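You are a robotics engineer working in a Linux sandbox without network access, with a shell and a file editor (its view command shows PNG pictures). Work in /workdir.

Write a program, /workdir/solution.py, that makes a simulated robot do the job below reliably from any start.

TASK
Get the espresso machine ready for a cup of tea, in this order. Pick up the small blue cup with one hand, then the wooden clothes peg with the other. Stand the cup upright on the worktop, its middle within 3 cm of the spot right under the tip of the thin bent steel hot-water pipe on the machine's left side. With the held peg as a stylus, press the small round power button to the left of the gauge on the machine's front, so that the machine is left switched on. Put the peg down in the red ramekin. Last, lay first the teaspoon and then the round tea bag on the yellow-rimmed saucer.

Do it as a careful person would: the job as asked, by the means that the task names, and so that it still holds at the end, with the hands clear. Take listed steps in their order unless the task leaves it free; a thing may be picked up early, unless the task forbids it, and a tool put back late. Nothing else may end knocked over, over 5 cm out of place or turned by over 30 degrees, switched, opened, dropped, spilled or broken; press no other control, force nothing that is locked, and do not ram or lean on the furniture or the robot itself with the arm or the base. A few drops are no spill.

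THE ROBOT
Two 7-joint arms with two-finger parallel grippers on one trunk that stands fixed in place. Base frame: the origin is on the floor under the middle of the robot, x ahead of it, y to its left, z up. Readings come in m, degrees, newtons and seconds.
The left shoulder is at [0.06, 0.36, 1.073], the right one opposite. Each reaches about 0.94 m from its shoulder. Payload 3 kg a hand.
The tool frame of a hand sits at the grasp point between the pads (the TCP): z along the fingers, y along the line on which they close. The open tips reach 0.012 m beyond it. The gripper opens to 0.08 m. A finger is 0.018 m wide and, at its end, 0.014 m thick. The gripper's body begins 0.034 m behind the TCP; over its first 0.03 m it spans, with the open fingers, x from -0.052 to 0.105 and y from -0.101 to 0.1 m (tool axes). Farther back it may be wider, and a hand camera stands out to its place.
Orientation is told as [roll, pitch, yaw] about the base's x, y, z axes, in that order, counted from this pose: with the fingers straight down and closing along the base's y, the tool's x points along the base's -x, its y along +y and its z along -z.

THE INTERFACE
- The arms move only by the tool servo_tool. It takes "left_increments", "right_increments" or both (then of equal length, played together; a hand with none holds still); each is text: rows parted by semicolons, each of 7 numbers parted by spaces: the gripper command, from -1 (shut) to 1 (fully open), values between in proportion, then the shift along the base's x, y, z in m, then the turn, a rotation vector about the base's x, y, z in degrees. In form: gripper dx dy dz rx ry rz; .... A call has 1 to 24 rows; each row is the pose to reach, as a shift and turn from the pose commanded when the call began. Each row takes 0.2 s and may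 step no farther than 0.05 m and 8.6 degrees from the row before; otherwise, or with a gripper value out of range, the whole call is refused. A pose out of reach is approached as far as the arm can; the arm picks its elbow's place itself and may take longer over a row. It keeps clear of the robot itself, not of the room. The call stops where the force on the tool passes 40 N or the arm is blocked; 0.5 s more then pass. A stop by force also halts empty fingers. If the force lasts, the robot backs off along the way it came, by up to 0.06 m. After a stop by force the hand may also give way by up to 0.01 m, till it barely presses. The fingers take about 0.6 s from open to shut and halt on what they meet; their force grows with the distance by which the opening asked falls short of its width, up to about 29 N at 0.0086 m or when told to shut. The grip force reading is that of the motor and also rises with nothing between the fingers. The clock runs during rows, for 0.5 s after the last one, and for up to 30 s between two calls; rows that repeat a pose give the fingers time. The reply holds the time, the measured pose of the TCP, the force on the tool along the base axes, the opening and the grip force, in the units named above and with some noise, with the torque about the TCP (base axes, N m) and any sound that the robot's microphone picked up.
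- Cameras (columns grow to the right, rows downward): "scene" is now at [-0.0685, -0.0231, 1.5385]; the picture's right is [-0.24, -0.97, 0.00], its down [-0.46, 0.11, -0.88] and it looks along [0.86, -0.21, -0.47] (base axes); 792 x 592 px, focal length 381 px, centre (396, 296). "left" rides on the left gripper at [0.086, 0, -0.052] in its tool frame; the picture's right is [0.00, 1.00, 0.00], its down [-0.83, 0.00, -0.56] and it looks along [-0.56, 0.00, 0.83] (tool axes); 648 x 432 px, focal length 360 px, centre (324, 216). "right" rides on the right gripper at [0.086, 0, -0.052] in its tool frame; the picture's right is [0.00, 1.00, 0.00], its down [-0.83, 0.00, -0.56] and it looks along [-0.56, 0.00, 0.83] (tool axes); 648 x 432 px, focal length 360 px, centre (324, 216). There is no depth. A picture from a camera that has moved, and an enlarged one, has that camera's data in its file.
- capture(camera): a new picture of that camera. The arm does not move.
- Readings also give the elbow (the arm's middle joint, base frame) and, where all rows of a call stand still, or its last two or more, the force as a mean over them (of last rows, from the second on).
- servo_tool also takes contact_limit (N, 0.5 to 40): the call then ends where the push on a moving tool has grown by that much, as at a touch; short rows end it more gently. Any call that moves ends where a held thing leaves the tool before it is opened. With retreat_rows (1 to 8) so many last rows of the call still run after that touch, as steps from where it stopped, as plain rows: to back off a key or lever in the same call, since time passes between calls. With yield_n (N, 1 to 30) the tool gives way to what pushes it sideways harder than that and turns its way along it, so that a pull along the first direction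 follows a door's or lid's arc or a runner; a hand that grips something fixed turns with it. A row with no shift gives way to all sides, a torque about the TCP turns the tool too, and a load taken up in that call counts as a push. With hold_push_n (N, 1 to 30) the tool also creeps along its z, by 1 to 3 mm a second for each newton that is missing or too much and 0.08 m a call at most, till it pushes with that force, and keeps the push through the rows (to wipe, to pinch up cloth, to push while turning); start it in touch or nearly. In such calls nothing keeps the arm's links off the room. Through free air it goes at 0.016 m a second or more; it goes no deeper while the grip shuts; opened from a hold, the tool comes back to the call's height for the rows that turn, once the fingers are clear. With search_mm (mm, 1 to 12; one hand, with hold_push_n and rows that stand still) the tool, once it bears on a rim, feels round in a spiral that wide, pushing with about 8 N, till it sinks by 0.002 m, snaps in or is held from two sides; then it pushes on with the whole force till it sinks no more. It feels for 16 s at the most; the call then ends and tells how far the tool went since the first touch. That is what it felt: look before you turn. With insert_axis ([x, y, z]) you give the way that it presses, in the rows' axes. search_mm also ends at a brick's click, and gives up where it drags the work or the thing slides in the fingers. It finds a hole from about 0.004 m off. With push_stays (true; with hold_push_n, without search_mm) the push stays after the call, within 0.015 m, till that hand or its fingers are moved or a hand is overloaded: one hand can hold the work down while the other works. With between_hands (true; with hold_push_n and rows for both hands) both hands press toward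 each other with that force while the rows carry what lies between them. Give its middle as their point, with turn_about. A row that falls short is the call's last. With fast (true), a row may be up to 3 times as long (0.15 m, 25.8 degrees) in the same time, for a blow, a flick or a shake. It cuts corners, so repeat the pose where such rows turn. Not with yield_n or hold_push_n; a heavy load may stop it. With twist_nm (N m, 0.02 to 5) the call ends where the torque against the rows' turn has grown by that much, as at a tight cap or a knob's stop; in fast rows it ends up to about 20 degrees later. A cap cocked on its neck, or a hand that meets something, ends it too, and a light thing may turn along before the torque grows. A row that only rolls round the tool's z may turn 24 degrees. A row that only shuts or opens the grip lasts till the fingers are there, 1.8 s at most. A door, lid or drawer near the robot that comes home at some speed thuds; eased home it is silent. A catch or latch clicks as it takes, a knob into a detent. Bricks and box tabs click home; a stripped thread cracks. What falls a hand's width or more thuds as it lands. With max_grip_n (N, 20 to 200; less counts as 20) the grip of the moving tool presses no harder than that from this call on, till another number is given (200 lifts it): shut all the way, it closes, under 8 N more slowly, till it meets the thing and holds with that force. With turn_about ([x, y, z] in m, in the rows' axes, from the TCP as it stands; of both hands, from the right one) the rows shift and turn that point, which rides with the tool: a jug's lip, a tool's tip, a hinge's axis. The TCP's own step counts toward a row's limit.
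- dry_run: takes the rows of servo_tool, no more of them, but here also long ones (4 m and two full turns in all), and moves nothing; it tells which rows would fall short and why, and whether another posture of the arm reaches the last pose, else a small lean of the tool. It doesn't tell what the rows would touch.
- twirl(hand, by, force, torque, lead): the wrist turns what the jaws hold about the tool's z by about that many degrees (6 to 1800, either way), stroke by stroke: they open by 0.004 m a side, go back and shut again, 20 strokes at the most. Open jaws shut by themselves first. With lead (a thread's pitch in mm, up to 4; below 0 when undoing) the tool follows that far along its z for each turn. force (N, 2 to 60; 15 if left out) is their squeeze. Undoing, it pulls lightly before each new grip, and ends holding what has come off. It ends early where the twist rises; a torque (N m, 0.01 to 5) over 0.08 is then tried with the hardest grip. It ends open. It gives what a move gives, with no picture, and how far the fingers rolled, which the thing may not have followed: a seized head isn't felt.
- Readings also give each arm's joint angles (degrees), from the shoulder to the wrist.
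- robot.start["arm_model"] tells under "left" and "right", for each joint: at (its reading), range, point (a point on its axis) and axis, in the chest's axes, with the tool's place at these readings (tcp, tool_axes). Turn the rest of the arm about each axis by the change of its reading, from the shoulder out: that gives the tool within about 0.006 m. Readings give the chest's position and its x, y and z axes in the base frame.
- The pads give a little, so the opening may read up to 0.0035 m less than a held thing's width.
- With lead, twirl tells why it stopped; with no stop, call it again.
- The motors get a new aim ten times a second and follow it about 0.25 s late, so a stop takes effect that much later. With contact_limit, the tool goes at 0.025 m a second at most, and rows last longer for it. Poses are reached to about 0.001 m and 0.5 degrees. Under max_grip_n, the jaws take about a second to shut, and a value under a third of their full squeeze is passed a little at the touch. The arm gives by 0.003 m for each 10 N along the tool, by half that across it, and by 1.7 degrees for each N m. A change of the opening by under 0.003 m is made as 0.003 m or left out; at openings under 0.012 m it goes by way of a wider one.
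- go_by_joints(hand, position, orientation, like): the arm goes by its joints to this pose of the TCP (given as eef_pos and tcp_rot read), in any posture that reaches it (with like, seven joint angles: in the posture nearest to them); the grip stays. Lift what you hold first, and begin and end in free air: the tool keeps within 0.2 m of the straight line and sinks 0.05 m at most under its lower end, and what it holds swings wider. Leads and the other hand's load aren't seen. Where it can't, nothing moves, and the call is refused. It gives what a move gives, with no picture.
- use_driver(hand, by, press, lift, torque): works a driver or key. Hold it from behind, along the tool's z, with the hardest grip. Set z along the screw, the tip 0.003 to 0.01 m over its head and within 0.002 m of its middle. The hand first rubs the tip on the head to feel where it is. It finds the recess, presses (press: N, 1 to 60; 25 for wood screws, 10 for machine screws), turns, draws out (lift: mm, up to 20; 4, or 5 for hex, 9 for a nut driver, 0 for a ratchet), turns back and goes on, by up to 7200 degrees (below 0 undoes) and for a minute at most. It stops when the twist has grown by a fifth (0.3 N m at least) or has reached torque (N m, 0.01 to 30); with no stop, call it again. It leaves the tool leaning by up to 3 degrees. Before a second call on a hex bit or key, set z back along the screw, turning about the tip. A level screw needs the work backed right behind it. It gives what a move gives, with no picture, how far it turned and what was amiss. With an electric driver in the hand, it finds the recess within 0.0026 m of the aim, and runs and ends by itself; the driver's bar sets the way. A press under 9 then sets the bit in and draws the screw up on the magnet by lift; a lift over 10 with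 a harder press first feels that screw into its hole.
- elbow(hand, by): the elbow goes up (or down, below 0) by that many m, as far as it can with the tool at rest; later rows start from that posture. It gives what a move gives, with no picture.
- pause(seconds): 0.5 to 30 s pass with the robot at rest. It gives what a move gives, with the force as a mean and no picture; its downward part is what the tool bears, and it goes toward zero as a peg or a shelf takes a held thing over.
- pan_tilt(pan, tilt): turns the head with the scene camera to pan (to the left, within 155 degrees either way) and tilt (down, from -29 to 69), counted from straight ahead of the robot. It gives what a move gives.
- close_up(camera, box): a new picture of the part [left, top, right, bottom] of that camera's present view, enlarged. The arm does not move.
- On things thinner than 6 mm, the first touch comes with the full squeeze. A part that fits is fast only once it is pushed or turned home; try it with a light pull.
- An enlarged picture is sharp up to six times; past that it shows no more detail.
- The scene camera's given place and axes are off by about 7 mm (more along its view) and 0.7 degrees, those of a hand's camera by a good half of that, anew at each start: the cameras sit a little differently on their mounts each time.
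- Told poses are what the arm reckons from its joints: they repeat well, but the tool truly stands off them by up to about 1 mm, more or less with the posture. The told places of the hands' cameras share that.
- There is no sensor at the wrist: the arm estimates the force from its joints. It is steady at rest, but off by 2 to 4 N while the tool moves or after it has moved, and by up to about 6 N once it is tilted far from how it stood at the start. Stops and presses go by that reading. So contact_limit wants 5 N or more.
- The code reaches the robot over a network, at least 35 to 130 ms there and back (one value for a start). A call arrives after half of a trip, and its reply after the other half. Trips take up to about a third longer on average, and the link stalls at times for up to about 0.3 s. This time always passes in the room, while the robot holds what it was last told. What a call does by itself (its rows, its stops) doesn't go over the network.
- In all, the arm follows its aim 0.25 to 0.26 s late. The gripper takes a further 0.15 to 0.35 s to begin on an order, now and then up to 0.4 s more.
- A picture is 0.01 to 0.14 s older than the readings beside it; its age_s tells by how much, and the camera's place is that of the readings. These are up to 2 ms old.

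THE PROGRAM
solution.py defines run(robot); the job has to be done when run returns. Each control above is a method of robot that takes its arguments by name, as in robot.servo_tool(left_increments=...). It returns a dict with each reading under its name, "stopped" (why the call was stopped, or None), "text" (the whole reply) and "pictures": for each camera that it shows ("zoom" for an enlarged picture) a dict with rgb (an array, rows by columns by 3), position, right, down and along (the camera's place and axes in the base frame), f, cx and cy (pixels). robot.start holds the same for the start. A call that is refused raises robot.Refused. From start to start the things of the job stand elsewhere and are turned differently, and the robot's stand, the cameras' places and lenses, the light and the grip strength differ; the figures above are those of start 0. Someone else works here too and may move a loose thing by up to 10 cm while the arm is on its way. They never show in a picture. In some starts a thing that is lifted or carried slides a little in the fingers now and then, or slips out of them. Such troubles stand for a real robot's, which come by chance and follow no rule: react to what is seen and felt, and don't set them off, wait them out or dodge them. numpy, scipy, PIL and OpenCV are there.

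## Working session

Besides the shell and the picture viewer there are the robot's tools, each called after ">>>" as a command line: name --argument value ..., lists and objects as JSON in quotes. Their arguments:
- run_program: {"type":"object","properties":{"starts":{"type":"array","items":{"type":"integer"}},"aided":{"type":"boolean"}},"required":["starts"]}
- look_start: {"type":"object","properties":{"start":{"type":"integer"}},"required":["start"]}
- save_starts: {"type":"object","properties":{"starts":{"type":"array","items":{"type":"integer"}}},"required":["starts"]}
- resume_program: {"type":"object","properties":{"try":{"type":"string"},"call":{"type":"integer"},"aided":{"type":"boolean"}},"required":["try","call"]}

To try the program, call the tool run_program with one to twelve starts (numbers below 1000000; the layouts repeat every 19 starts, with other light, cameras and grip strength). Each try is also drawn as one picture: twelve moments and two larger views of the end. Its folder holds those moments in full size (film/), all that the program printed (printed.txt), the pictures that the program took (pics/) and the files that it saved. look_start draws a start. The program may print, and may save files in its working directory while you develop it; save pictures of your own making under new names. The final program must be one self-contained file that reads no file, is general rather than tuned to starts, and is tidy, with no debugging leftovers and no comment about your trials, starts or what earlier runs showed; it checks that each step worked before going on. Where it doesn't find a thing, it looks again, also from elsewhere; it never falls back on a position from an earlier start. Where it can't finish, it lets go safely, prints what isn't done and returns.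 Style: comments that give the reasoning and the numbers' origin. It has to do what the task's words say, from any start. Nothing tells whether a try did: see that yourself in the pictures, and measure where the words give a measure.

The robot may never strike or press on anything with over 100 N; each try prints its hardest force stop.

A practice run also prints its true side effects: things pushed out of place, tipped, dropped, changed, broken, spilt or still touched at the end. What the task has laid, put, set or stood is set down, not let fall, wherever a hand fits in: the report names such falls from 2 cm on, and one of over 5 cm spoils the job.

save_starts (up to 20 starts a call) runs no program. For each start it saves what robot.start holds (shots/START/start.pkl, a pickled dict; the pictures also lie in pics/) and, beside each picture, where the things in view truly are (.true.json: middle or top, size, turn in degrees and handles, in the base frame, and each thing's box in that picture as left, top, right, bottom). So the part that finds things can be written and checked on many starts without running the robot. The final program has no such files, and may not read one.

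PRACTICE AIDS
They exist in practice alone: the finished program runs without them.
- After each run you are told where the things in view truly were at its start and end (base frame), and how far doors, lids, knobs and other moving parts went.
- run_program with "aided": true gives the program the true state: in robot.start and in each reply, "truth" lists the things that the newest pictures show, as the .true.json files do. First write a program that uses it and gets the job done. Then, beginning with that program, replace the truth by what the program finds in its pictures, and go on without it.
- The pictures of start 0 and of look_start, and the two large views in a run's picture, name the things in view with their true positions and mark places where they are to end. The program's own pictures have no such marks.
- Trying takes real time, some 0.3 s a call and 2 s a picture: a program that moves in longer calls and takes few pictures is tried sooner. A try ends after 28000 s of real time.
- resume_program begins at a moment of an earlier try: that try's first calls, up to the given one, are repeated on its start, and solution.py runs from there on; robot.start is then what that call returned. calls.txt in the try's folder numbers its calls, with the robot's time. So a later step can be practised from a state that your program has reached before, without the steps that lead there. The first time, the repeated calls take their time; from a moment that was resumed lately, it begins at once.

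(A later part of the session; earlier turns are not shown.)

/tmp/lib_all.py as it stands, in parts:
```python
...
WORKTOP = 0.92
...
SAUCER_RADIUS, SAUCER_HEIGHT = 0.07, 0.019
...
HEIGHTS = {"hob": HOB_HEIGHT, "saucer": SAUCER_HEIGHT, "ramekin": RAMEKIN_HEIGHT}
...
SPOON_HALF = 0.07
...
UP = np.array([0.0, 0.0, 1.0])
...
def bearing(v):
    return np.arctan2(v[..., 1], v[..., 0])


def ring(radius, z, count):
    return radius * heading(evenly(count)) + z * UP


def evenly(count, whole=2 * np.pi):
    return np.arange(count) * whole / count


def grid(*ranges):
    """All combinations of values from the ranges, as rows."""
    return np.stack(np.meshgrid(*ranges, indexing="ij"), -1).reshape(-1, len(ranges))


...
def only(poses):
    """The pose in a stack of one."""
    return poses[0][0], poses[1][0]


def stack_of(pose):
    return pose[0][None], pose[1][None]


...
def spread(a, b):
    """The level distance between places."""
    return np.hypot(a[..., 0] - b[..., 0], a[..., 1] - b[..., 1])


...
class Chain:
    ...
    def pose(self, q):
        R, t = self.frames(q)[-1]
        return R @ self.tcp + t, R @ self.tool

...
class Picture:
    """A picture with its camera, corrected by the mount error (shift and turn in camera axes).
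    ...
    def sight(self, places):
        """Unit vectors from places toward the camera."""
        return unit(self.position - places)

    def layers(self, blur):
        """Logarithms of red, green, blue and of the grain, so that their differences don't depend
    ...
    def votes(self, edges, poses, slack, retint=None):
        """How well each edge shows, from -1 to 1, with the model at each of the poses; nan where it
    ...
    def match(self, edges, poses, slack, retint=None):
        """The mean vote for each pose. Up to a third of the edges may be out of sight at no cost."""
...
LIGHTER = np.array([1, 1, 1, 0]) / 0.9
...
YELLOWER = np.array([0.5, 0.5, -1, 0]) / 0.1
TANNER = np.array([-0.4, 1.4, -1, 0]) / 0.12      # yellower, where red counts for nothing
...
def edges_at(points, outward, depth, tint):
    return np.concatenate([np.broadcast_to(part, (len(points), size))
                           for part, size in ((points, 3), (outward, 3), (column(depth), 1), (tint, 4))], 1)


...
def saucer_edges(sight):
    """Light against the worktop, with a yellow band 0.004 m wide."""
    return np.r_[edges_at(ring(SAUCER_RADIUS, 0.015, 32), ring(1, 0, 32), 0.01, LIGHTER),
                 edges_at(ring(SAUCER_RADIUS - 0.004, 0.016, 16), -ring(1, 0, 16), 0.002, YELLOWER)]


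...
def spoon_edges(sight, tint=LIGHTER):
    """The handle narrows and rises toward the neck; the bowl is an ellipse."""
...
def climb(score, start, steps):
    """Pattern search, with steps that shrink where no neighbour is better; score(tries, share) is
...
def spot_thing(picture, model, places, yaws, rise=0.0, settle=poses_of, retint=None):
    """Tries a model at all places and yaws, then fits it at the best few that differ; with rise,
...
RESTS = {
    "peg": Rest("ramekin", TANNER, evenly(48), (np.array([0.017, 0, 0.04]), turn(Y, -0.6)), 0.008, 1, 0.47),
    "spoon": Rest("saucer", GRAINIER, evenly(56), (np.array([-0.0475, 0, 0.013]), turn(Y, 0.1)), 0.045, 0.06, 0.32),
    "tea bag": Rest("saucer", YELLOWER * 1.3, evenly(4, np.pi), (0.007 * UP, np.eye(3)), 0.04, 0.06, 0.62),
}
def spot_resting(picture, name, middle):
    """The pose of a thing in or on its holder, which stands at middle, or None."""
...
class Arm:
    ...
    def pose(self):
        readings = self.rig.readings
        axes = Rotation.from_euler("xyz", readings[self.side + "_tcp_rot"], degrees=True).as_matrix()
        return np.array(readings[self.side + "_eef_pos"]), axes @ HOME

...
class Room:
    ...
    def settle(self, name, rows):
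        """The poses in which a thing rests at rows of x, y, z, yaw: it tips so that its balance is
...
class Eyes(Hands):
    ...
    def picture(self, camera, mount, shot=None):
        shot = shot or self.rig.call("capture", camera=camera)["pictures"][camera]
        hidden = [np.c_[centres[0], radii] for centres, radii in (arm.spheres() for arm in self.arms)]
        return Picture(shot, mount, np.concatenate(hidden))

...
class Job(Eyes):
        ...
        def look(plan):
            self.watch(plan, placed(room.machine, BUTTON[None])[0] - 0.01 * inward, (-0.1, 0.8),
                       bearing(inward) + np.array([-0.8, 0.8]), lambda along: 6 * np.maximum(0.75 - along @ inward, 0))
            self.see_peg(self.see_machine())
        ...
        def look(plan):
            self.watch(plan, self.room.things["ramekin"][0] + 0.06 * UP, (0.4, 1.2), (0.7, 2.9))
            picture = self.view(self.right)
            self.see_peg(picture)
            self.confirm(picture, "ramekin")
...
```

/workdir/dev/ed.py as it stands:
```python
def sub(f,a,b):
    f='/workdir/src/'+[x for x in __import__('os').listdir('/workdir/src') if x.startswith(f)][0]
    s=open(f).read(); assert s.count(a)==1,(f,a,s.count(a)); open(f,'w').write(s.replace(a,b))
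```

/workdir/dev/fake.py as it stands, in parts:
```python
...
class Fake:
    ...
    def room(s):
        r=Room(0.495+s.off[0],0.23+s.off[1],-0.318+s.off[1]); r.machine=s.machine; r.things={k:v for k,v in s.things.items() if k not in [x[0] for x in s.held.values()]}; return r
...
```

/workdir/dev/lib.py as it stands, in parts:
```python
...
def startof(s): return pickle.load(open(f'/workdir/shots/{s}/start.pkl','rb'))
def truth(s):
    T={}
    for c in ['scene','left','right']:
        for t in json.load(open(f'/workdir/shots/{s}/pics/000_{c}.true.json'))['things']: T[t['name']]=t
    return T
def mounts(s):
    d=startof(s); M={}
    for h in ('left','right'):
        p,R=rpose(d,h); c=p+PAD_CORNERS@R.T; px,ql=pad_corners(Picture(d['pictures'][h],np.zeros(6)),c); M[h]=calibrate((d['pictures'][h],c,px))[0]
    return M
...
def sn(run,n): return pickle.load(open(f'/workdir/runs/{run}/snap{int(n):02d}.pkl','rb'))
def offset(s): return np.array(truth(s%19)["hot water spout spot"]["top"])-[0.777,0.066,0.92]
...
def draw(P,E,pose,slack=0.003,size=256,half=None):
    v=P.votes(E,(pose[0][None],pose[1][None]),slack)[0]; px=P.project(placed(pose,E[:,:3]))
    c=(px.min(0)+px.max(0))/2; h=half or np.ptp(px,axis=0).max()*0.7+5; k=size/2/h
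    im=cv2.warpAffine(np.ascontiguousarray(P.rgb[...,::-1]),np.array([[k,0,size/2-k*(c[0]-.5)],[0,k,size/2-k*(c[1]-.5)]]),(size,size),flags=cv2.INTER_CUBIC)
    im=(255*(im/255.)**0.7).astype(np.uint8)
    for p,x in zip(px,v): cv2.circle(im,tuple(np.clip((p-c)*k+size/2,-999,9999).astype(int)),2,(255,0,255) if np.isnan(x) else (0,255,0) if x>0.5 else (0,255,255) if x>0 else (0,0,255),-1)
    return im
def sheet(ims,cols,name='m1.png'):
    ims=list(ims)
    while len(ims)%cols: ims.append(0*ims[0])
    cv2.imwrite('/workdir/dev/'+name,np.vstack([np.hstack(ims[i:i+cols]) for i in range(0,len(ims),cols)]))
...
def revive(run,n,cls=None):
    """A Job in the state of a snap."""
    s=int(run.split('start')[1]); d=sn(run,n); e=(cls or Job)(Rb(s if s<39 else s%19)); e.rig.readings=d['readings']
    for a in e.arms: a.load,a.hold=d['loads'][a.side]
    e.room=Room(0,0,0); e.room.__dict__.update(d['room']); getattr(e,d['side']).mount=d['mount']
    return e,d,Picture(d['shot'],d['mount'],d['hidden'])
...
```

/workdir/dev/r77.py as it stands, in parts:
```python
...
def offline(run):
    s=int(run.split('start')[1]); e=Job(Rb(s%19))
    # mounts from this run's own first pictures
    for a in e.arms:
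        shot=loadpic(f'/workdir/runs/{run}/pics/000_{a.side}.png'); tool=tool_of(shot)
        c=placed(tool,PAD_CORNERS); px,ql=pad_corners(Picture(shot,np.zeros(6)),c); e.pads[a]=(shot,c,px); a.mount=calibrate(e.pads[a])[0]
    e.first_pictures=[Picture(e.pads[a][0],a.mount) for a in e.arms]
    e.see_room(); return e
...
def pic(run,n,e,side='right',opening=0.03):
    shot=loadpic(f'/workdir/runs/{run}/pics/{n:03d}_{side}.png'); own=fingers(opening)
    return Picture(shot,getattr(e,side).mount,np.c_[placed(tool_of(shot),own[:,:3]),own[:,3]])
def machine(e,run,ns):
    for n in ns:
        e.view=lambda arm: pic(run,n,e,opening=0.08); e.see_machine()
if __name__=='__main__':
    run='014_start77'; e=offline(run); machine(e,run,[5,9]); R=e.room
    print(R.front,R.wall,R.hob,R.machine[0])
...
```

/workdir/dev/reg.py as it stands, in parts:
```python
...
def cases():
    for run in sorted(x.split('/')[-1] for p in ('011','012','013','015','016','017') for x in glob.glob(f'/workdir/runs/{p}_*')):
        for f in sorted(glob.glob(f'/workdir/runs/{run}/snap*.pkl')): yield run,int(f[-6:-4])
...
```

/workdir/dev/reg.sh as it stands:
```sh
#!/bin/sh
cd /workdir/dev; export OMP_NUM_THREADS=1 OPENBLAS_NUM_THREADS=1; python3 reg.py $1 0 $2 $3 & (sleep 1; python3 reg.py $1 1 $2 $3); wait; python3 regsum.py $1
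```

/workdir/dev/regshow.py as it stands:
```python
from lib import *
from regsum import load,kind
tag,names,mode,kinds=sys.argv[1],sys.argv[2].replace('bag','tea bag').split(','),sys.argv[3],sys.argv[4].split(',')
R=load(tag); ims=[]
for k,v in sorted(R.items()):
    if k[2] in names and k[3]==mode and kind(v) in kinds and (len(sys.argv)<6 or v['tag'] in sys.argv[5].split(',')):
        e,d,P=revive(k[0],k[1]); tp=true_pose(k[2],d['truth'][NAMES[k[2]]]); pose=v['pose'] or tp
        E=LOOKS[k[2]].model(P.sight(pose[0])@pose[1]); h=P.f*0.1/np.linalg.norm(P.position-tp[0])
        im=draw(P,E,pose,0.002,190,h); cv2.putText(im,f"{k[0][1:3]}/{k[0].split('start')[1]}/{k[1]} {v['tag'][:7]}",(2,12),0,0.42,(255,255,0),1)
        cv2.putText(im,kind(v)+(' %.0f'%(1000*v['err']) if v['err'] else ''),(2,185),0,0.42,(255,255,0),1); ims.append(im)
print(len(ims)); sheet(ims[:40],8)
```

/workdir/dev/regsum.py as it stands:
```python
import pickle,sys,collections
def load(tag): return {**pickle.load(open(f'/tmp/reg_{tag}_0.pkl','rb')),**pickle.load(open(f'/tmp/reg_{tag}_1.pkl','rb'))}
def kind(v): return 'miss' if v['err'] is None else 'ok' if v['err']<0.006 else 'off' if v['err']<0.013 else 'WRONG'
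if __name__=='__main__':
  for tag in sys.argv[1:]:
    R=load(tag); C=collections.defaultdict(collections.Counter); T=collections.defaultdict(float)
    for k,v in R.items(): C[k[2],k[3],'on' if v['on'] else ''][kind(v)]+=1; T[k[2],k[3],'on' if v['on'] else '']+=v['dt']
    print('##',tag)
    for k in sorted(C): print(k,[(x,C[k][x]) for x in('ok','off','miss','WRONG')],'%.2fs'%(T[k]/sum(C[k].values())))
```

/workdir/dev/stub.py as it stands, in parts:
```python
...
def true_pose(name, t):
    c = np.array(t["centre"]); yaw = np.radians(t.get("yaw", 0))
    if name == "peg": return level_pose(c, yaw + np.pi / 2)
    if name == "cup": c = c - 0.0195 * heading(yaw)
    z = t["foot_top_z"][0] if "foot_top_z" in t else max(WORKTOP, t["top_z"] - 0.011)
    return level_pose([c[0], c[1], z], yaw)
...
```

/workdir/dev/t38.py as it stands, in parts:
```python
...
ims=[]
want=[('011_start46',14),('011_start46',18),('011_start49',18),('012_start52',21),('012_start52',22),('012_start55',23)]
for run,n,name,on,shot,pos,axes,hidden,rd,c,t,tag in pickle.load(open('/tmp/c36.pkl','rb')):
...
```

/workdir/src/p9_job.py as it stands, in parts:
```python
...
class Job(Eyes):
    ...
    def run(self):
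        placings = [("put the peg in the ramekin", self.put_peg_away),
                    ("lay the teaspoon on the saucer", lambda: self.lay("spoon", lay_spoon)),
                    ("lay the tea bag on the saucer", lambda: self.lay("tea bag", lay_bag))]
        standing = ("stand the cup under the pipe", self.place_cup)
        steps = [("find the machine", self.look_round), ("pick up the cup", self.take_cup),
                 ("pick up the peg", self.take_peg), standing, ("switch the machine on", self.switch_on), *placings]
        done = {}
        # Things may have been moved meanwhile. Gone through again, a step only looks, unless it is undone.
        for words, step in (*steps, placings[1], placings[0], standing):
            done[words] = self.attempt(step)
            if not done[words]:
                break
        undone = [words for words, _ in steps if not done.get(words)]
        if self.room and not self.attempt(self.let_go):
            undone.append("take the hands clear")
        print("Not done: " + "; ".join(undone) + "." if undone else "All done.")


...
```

View /workdir/dev/m2.png

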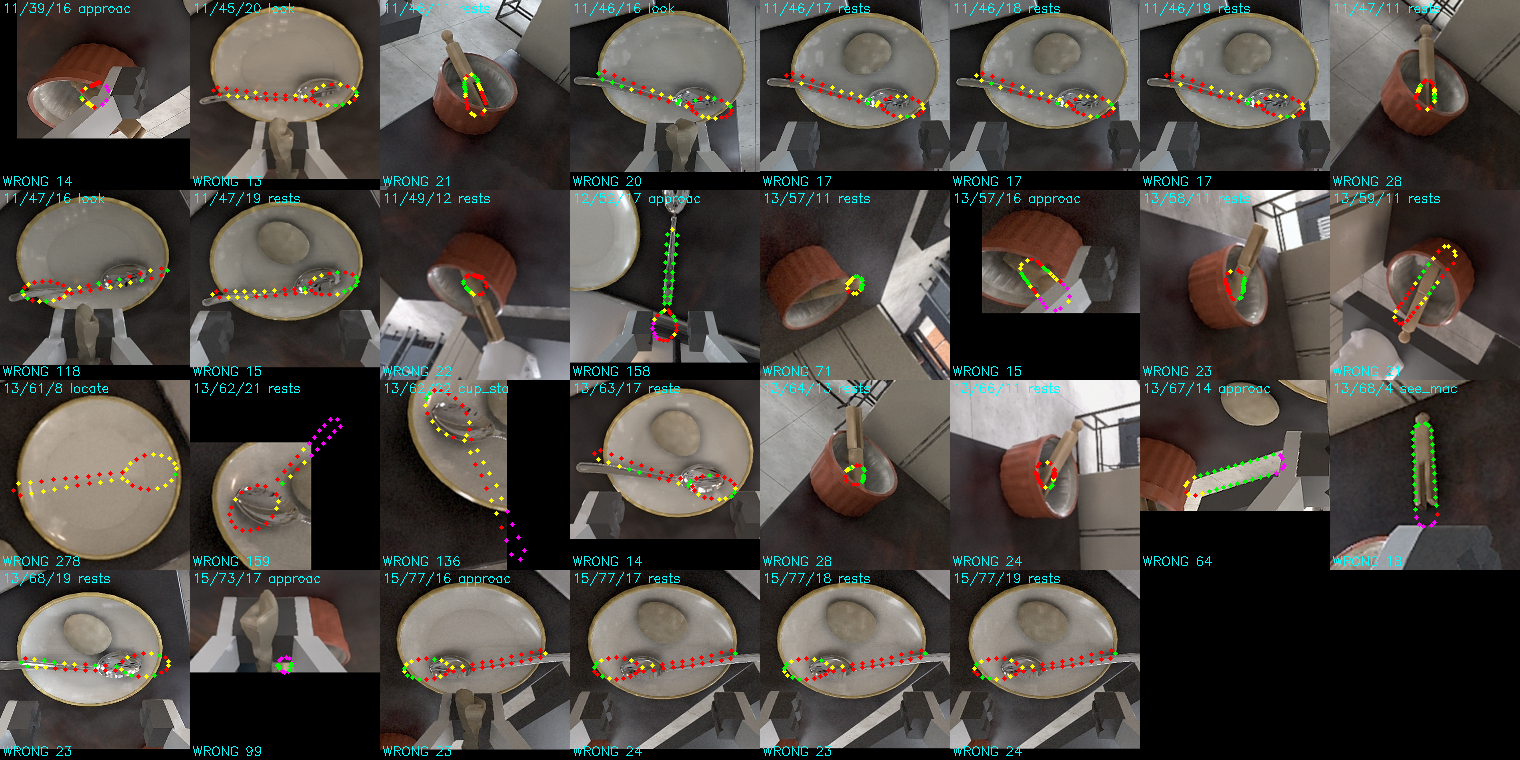

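View /workdir/dev/m1.png

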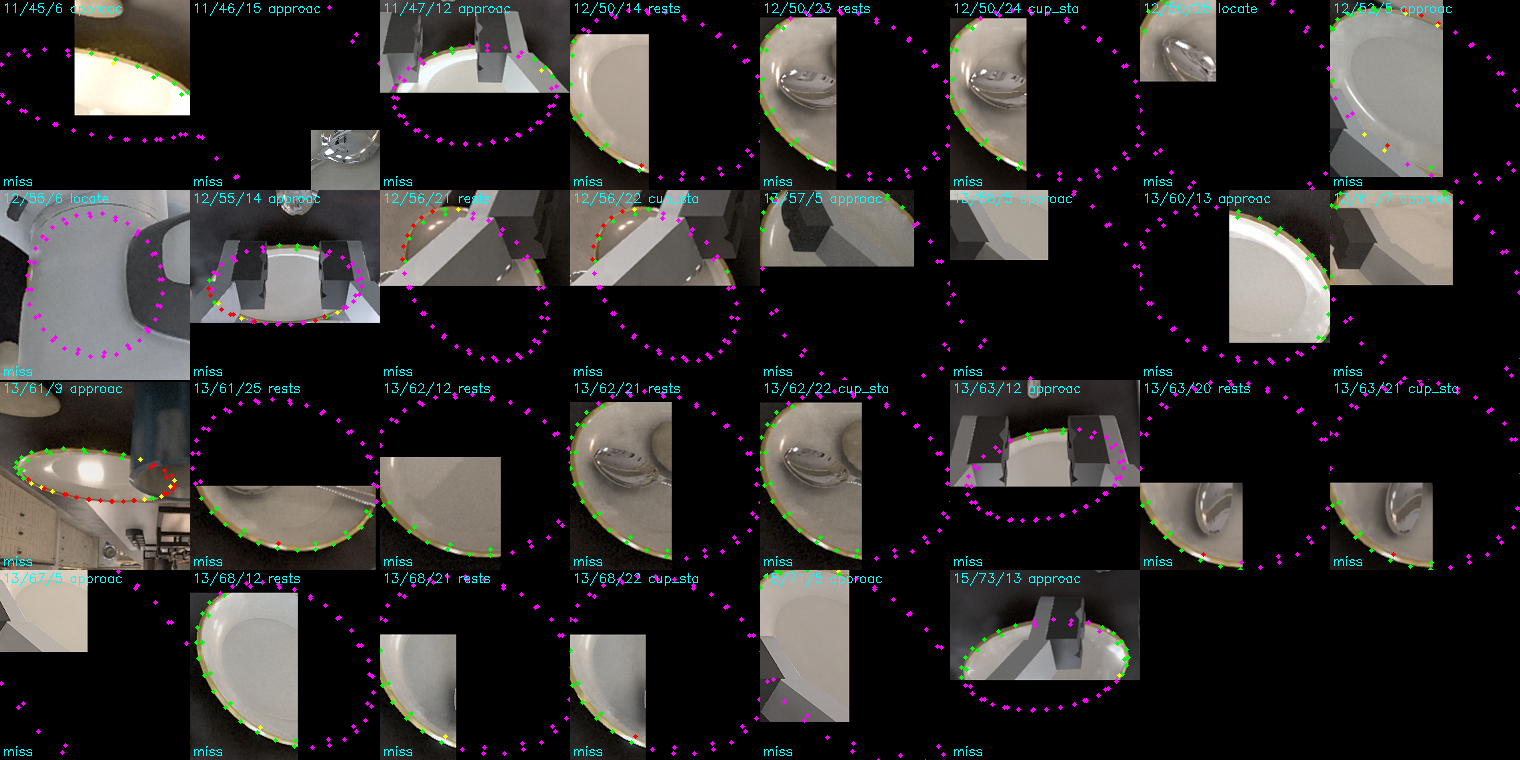

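```bash
cd /workdir; python3 - <<'P'
import sys; sys.path.insert(0,'dev')
from ed import sub
sub('p2','''    def match(self, edges, poses, slack, retint=None):
        """The mean vote for each pose. Up to a third of the edges may be out of sight at no cost."""''','''    def match(self, edges, poses, slack, retint=None, spared=1 / 3):
        """The mean vote for each pose. The share spared of the edges may be out of sight at no cost."""''')
sub('p2','np.maximum(seen.sum(1), 2 * len(edges) / 3))','np.maximum(seen.sum(1), (1 - spared) * len(edges)))')
sub('p3','''    The first slack spans the places' spacing of 0.004 to 0.005 m; it narrows as the fit does."""
''','''    The first slack spans the places' spacing of 0.004 to 0.005 m; it narrows as the fit does.
    Poses are ranked with no edges spared, or one that hides its wrong part would beat the true one."""
''')
sub('p3','np.insert(places[rows], 3, yaw, 1)), 0.005, retint)','np.insert(places[rows], 3, yaw, 1)), 0.005, retint, 0)')
sub('p3','''    found = [(0.0, None)]
''','''    found = [(0.0, 0.0, None)]
''')
sub('p3','''        best, score = climb(lambda rows, share: picture.match(edges, settle(rows), 0.002 + 0.002 * share, retint),
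                            np.r_[places[i], yaws[k]], [0.003, 0.003, rise, 0.05 * (len(yaws) > 1)])
        found.append((score, only(settle(best[None]))))
    return max(found, key=lambda each: each[0])
''','''        best, rank = climb(lambda rows, share: picture.match(edges, settle(rows), 0.002 + 0.002 * share, retint, 0),
                           np.r_[places[i], yaws[k]], [0.003, 0.003, rise, 0.05 * (len(yaws) > 1)])
        poses = settle(best[None])
        found.append((rank, picture.match(edges, poses, 0.002, retint)[0], only(poses)))
    return max(found, key=lambda each: each[0])[1:]
''')
P
cat > dev/t39.py <<'P'
from lib import *
ims=[]
for run,n in [('013_start67',14),('013_start63',12),('015_start73',17),('013_start57',5),('013_start57',11),('013_start68',4)]:
    e,d,P=revive(run,n); m=np.isnan(P.layers(0.7)[...,0]); im=(255*(P.rgb[...,::-1]/255.)**0.7).astype(np.uint8).copy()
    c,_=cv2.findContours(m.astype(np.uint8),cv2.RETR_LIST,cv2.CHAIN_APPROX_NONE); cv2.drawContours(im,c,-1,(255,0,255),2); ims.append(cv2.resize(im,(486,324)))
sheet(ims,3)
P
cd dev; python3 t39.py
```

```text
(no output)
```

View /workdir/dev/m1.png

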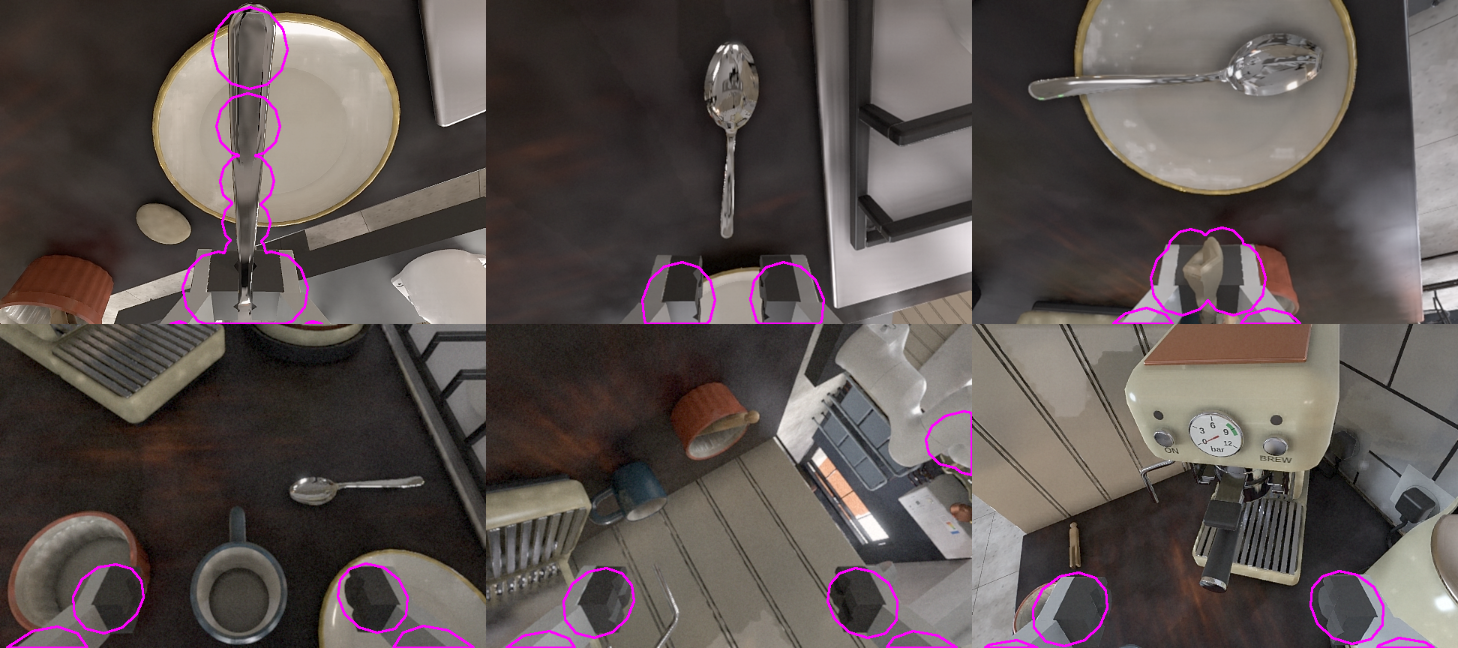

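```bash
cd /workdir; python3 - <<'P'
import sys; sys.path.insert(0,'dev')
from ed import sub
sub('p8','''            holder = room.things.get(RESTS[name].holder)
            pose = holder and spot_resting(picture, name, holder[0])
            if pose:
                return only(room.settle(name, np.r_[pose[0], bearing(pose[1][:, 0])][None]))
            ignored.update(HEIGHTS)''','''            ignored.update(HEIGHTS)''')
sub('p8','''        return pose if score > look.least else None
''','''        if score > look.least:
            return pose
        holder = uneven and room.things.get(RESTS[name].holder)       # on which it shows less clearly
        pose = holder and spot_resting(picture, name, holder[0])
        return only(room.settle(name, np.r_[pose[0], bearing(pose[1][:, 0])][None])) if pose else None
''')
P
cat > dev/t40.py <<'P'
# saucer rim: candidate tints, true score and best false score
from reg import *
from r77 import offline,pic,machine
def models():
    def m(outer,depth,n=32,k=16):
        return lambda sight: np.r_[edges_at(ring(SAUCER_RADIUS,0.015,n),ring(1,0,n),depth,outer),edges_at(ring(SAUCER_RADIUS-0.004,0.016,k),-ring(1,0,k),0.002,YELLOWER)]
    return {'old':m(LIGHTER,0.01),'y':m(YELLOWER,0.002),'y+l':m(YELLOWER+LIGHTER,0.002),'y+l/2':m(YELLOWER+LIGHTER/2,0.002),'y+l 24/24':m(YELLOWER+LIGHTER,0.002,24,24),'t+l':m(TANNER+LIGHTER,0.002),'old 24/24':m(LIGHTER,0.01,24,24)}
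S=[]
for i,(run,n) in enumerate(cases()):
    if i%2: continue
    d=sn(run,n)
    if not d.get('room') or not d['truth'] or 'loads' not in d or d['side']=='scene' or 'saucer' not in d['truth']: continue
    P=Picture(d['shot'],d['mount'],d['hidden']); S.append((run,n,P,true_pose('saucer',d['truth']['saucer'])[0],d['room']))
for s in range(0,39):
    M=mounts(s); d=startof(s); P=Picture(d['pictures']['right'],M['right']); c=true_pose('saucer',truth(s)['saucer'])[0]; S.append(('shot',s,P,c,dict(front=offset(s)[0]+0.497,hob=offset(s)[1]-0.32,wall=offset(s)[1]+0.23)))
e=offline('014_start71'); machine(e,'014_start71',[4,6])
for n in (118,138,143,148,152,158): S.append(('71',n,pic('014_start71',n,e,opening=0.01),np.array([0.597,-0.205,0.92]),e.room.__dict__))
out={k:[] for k in models()}
for run,n,P,c,r in S:
    if np.isfinite(P.votes(saucer_edges(UP),stack_of((c,np.eye(3))),0.002)).mean()<0.66: continue
    places=grid(r['front']+np.arange(0,0.45,0.004),np.arange(r['hob'],r['wall'],0.004),[WORKTOP]); places=places[P.sight(places)@P.axes[:,2]<-0.5]
    for k,m in models().items():
        t=spot_thing(P,m,places[spread(places,c)<0.012],evenly(1)); f=spot_thing(P,m,places[spread(places,c)>0.04],evenly(1))
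        out[k].append((t[0],f[0] if f[1] and spread(f[1][0],c)>0.012 else 0,spread(t[1][0],c) if t[1] else 0))
for k,v in out.items():
    v=np.array(v); print(k,len(v),'true',np.percentile(v[:,0],[0,2,10,50]).round(2),'false',np.percentile(v[:,1],[50,90,98,100]).round(2),'err',(1000*np.percentile(v[:,2],[50,90,100])).round(1),v[-6:,0].round(2))
P
cd dev; time python3 t40.py
```

```text
old 137 true [0.61 0.66 0.8  0.98] false [0.14 0.34 0.36 0.39] err [1.5 3.3 7.4] [0.68 0.61 0.61 0.66 0.66 0.66]
y 137 true [0.18 0.21 0.27 0.96] false [0.   0.25 0.29 0.37] err [ 1.3  4.9 12. ] [0.94 0.92 0.95 0.89 0.95 0.94]
y+l 137 true [0.89 0.93 0.95 0.99] false [0.   0.3  0.35 0.4 ] err [1.5 3.5 7.2] [0.97 0.94 0.95 0.94 0.95 0.94]
y+l/2 137 true [0.43 0.46 0.79 0.98] false [0.   0.27 0.31 0.4 ] err [1.4 3.5 6.4] [0.97 0.93 0.95 0.95 0.96 0.94]
y+l 24/24 137 true [0.87 0.91 0.94 0.98] false [0.   0.25 0.28 0.34] err [1.6 3.4 7.2] [0.94 0.97 0.96 0.96 0.97 0.97]
t+l 137 true [0.92 0.93 0.95 0.99] false [0.   0.32 0.34 0.37] err [1.5 3.4 7.2] [0.94 0.93 0.95 0.93 0.94 0.95]
old 24/24 137 true [0.67 0.74 0.84 0.97] false [0.   0.28 0.3  0.33] err [1.6 3.5 7.2] [0.74 0.74 0.67 0.7  0.73 0.75]
real	1m12.324s
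user	2m10.854s
sys	0m3.285s
```

```bash
cd /workdir; python3 - <<'P'
import sys; sys.path.insert(0,'dev')
from ed import sub
sub('p3','''    """Light against the worktop, with a yellow band 0.004 m wide."""
    return np.r_[edges_at(ring(SAUCER_RADIUS, 0.015, 32), ring(1, 0, 32), 0.01, LIGHTER),''','''    """Its rim is a band 0.004 m wide: lighter than the worktop, and yellower than hob, floor and saucer."""
    return np.r_[edges_at(ring(SAUCER_RADIUS, 0.015, 32), ring(1, 0, 32), 0.002, LIGHTER + YELLOWER),''')
P
cd dev; python3 r77.py; timeout 570 sh reg.sh a saucer,ramekin,cup,spoon,peg,bag plain
```

```text
0.4970000000000001 0.229 -0.31999999999999984 [ 0.8583 -0.0485  1.203 ]
{'saucer': array([ 0.5897, -0.2297,  0.92  ]), 'ramekin': array([0.5706, 0.0194, 0.92  ]), 'cup': array([ 0.6804, -0.1103,  0.92  ]), 'spoon': array([ 0.7228, -0.2389,  0.92  ]), 'peg': array([0.6019, 0.1491, 0.9265]), 'tea bag': array([ 0.5597, -0.1194,  0.92  ])}
119 {'spoon', 'tea bag', 'saucer'} (array([ 0.7096, -0.2606,  0.92  ]), np.float64(22.7), np.float64(0.0)) [ 0.5897 -0.2297  0.92  ] [] [ 0.0012 -0.0011  0.    ]
124 set() (array([ 0.7096, -0.2606,  0.92  ]), np.float64(22.7), np.float64(0.0)) [ 0.5897 -0.2297  0.92  ] [] [ 0.0012 -0.0011  0.    ]
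128 set() (array([ 0.7096, -0.2606,  0.92  ]), np.float64(22.7), np.float64(0.0)) [ 0.5897 -0.2297  0.92  ] [] [ 0.0012 -0.0011  0.    ]
132 set() (array([ 0.7096, -0.2606,  0.92  ]), np.float64(22.7), np.float64(0.0)) [ 0.5897 -0.2297  0.92  ] [] [ 0.0012 -0.0011  0.    ]
135 set() (array([ 0.7096, -0.2606,  0.92  ]), np.float64(22.7), np.float64(0.0)) [ 0.5897 -0.2297  0.92  ] [] [ 0.0012 -0.0011  0.    ]
138 {'saucer'} (array([ 0.7096, -0.2606,  0.92  ]), np.float64(22.7), np.float64(0.0)) [ 0.5897 -0.2297  0.92  ] [] [ 0.0012 -0.0011  0.    ]
141 set() (array([ 0.7096, -0.2606,  0.92  ]), np.float64(22.7), np.float64(0.0)) [ 0.5897 -0.2297  0.92  ] [] [ 0.0012 -0.0011  0.    ]
145 {'saucer'} (array([ 0.7096, -0.2606,  0.92  ]), np.float64(22.7), np.float64(0.0)) [ 0.5897 -0.2297  0.92  ] [] [ 0.0012 -0.0011  0.    ]
148 set() (array([ 0.7096, -0.2606,  0.92  ]), np.float64(22.7), np.float64(0.0)) [ 0.5897 -0.2297  0.92  ] [] [ 0.0012 -0.0011  0.    ]
153 {'spoon', 'saucer'} (array([ 0.7158, -0.2591,  0.92  ]), np.float64(23.4), np.float64(0.0)) [ 0.5897 -0.2297  0.92  ] [] [ 0. -0.  0.]
157 set() (array([ 0.7158, -0.2591,  0.92  ]), np.float64(23.4), np.float64(0.0)) [ 0.5897 -0.2297  0.92  ] [] [ 0. -0.  0.]
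## a
('cup', 'plain', '') [('ok', 162), ('off', 6), ('miss', 38), ('WRONG', 0)] 0.07s
('peg', 'plain', '') [('ok', 40), ('off', 1), ('miss', 0), ('WRONG', 2)] 0.37s
('ramekin', 'plain', '') [('ok', 220), ('off', 0), ('miss', 35), ('WRONG', 0)] 0.09s
('saucer', 'plain', '') [('ok', 200), ('off', 0), ('miss', 30), ('WRONG', 0)] 0.10s
('spoon', 'plain', '') [('ok', 61), ('off', 3), ('miss', 6), ('WRONG', 0)] 0.66s
('tea bag', 'plain', '') [('ok', 129), ('off', 0), ('miss', 12), ('WRONG', 0)] 0.07s
```

```bash
cd /workdir/dev; time sh reg.sh b spoon,peg,bag handled
```

```text
Still running in the background as job /tmp/bash_jobs.1000/20f9eb52cf7c (pid 6408).
```

```bash
cd /workdir/dev; cat > t41.py <<'P'
from r77 import *
run='014_start77'; e=offline(run); machine(e,run,[5,9]); ims=[]
for n in [119,124,128,132,138,153]:
    P=pic(run,n,e); places=np.array([0.715,-0.26,0.92])+grid(np.arange(-4,5)*0.004,np.arange(-4,5)*0.004,[0])
    sc,pose=spot_thing(P,spoon_edges,places,np.radians([18,24,30])); im=draw(P,spoon_edges(UP),pose,0.002,480); cv2.putText(im,f'{n} {sc:.2f} {pose[0][:2]}',(2,14),0,0.5,(255,255,0),1); ims.append(im)
sheet(ims,3)
P
python3 t41.py
```

```text
(no output)
```

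View /workdir/dev/m1.png

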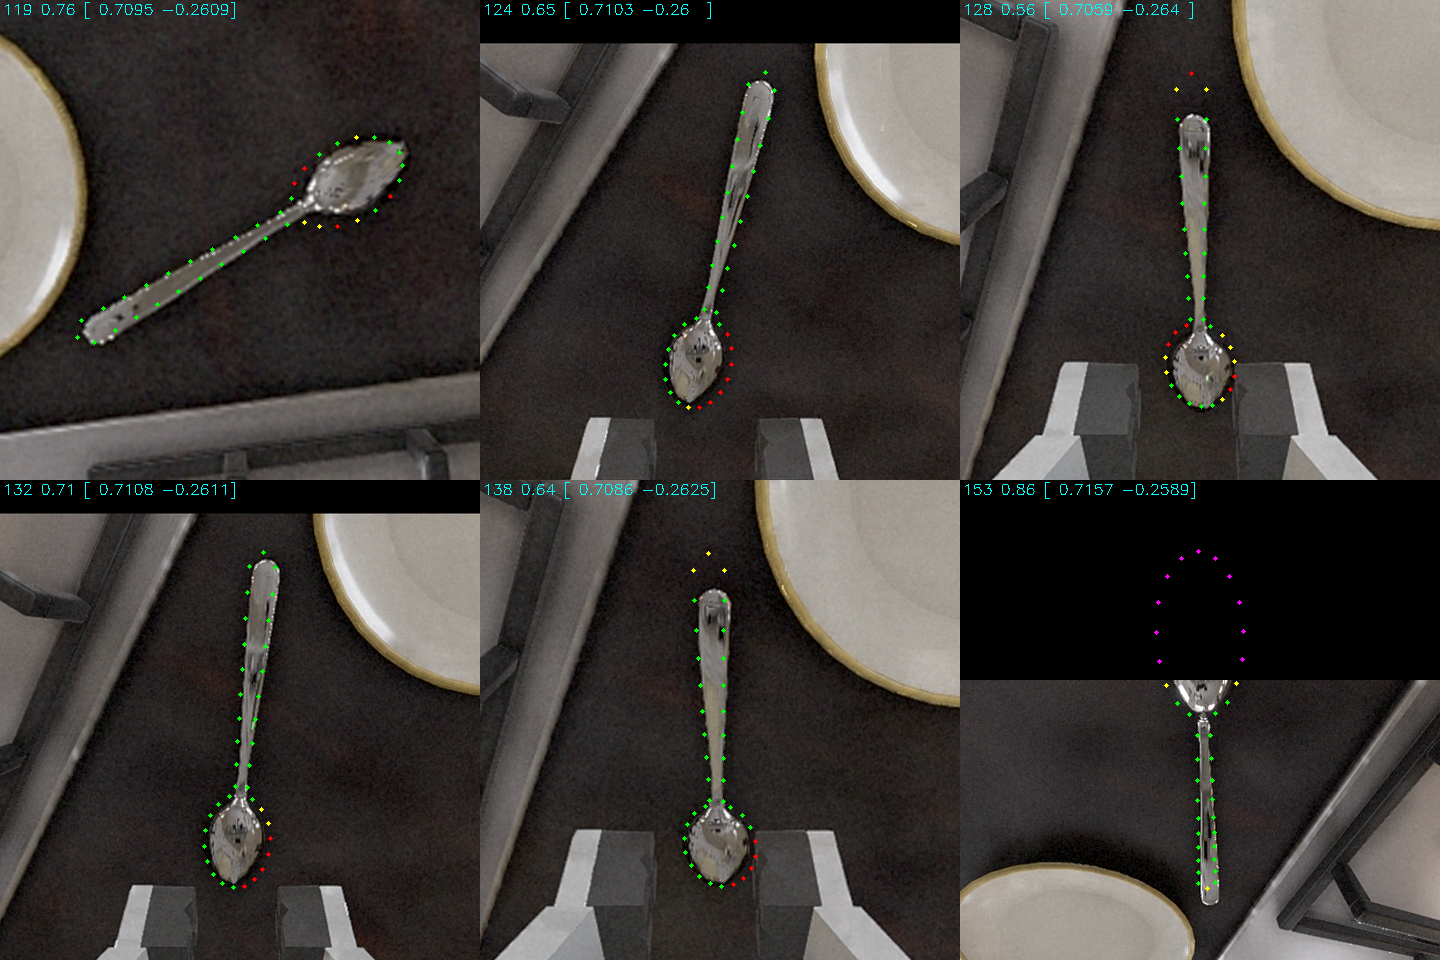

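```bash
cd /workdir/dev; cat /tmp/bash_jobs.1000/20f9eb52cf7c/stdout; cat > t42.py <<'P'
from r77 import *
run='014_start77'; e=offline(run); machine(e,run,[5,9])
def mk(hs=(0.003,0.01,0.012),size=(0.0225,0.0145),wide=1,bz=0.008,hw=1):
    def m(sight,tint=LIGHTER):
        along = np.linspace(-0.065, 0.02, 10)
        line = np.c_[along, 0 * along, np.interp(along, [-0.07, -0.02, 0.02], hs)]
        widths = np.interp(along, [-0.06, 0.02], [0.0048, 0.0025])
        bowl = np.delete(ring(1, 0, 18), 9, 0)
        return np.concatenate([*[edges_at(line + np.outer(widths, side), side*hw, widths/hw, tint) for side in (Y, -Y)],
                           edges_at([[-SPOON_HALF, 0, hs[0]]] * 2, -X*wide, 0.01, tint),
                           edges_at([0.0475, 0, bz] + bowl * [*size, 0], wide*bowl, 0.008/wide, tint)])
    return m
M={'old':mk(),'wide2':mk(size=(0.0215,0.0135),wide=2),'wide2.5':mk(size=(0.021,0.013),wide=2.5),'over':mk((0.009,0.003,0.002),(0.02,0.012),1,0.006),'over2':mk((0.012,0.004,0.002),(0.02,0.012),1,0.006),'over3':mk((0.006,0.002,0.002),(0.02,0.012),1,0.006),'mean':mk((0.005,0.007,0.007),(0.0215,0.0135),2)}
Ps=[(pic(run,n,e),np.array([0.715,-0.26,0.92]),np.radians(24)) for n in [119,124,128,132,135,138,141,145,148,153,157]]
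for n in range(1,30):
    try: d=sn('012_start52',n)
    except: break
    t=d['truth'].get('teaspoon')
    if t and d.get('room') and d['loads']['right'][0]!='spoon' and 0.9275<t['centre'][2]<0.93: print(n,t); Ps.append((Picture(d['shot'],d['mount'],d['hidden']),np.r_[t['centre'][:2],0.92],np.radians(t['yaw'])))
for k,m in M.items():
    r=[spot_thing(P,m,c+grid(np.arange(-3,4)*0.004,np.arange(-3,4)*0.004,[0]),y+np.radians([-6,0,6])) for P,c,y in Ps]
    print(k,np.array([x[0] for x in r]).round(2),np.array([1000*spread(x[1][0],p[1]) if x[1] else -1 for x,p in zip(r,Ps)]).round())
P
python3 t42.py
```

```text
14 {'name': 'teaspoon', 'centre': [0.694, -0.18, 0.928], 'size': [0.14, 0.029, 0.014], 'yaw': 110.0, 'tilt': 176, 'foot_top_z': [0.917, 0.939], 'handles': [[0.701, -0.198, 0.929]]}
15 {'name': 'teaspoon', 'centre': [0.694, -0.18, 0.928], 'size': [0.14, 0.029, 0.014], 'yaw': 110.0, 'tilt': 176, 'foot_top_z': [0.917, 0.939], 'handles': [[0.701, -0.198, 0.929]]}
16 {'name': 'teaspoon', 'centre': [0.694, -0.18, 0.928], 'size': [0.14, 0.029, 0.014], 'yaw': 110.0, 'tilt': 176, 'foot_top_z': [0.917, 0.939], 'handles': [[0.701, -0.198, 0.929]]}
17 {'name': 'teaspoon', 'centre': [0.694, -0.18, 0.928], 'size': [0.14, 0.029, 0.014], 'yaw': 110.0, 'tilt': 176, 'foot_top_z': [0.917, 0.939], 'handles': [[0.701, -0.198, 0.929]]}
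old [0.76 0.65 0.56 0.71 0.64 0.64 0.71 0.63 0.69 0.86 0.69 0.87 0.85 0.88 0.75] [ 6.  5. 10.  4. 11.  7.  4.  7.  4.  1.  4.  1.  3.  1.  3.]
wide2 [1.   1.   0.88 1.   0.88 0.87 1.   0.87 1.   0.8  1.   1.   0.85 0.99 0.93] [4. 6. 8. 5. 7. 9. 6. 7. 6. 6. 6. 1. 3. 1. 3.]
wide2.5 [1.   1.   0.86 1.   0.89 0.85 1.   0.87 1.   0.87 1.   1.   0.85 1.   0.89] [5. 5. 3. 5. 2. 3. 5. 2. 5. 6. 6. 0. 3. 1. 8.]
over [1.   1.   0.89 1.   0.89 0.87 1.   0.9  1.   0.95 1.   1.   0.84 1.   0.99] [2. 3. 3. 3. 3. 3. 3. 3. 3. 3. 3. 1. 4. 2. 3.]
over2 [1.   0.99 0.92 1.   0.91 0.91 1.   0.92 1.   0.99 1.   1.   0.84 1.   0.99] [2. 3. 3. 3. 4. 3. 3. 3. 3. 2. 2. 1. 2. 1. 3.]
over3 [1.   1.   0.88 1.   0.86 0.91 1.   0.88 1.   0.8  1.   1.   0.84 1.   0.92] [2. 4. 4. 3. 3. 7. 4. 3. 4. 6. 3. 1. 4. 2. 3.]
mean [1.   1.   0.86 1.   0.7  0.87 1.   0.88 1.   0.95 1.   1.   0.85 1.   0.97] [4. 5. 7. 5. 2. 6. 5. 7. 5. 3. 6. 1. 1. 2. 3.]
```

```bash
cd /workdir/dev; cat /tmp/bash_jobs.1000/20f9eb52cf7c/std*; python3 regshow.py a peg,spoon,bag plain WRONG,miss; cp m1.png m2.png; python3 regshow.py b peg,spoon handled WRONG
```

```text
real	12m22.256s
user	23m41.367s
sys	0m4.401s
## b
('peg', 'handled', '') [('ok', 40), ('off', 1), ('miss', 0), ('WRONG', 2)] 2.15s
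('peg', 'handled', 'on') [('ok', 72), ('off', 11), ('miss', 28), ('WRONG', 22)] 1.78s
('spoon', 'handled', '') [('ok', 60), ('off', 4), ('miss', 5), ('WRONG', 1)] 4.38s
('spoon', 'handled', 'on') [('ok', 136), ('off', 9), ('miss', 10), ('WRONG', 8)] 4.20s
('tea bag', 'handled', '') [('ok', 129), ('off', 0), ('miss', 12), ('WRONG', 0)] 0.35s
('tea bag', 'handled', 'on') [('ok', 81), ('off', 0), ('miss', 0), ('WRONG', 0)] 0.31s
20
33
```

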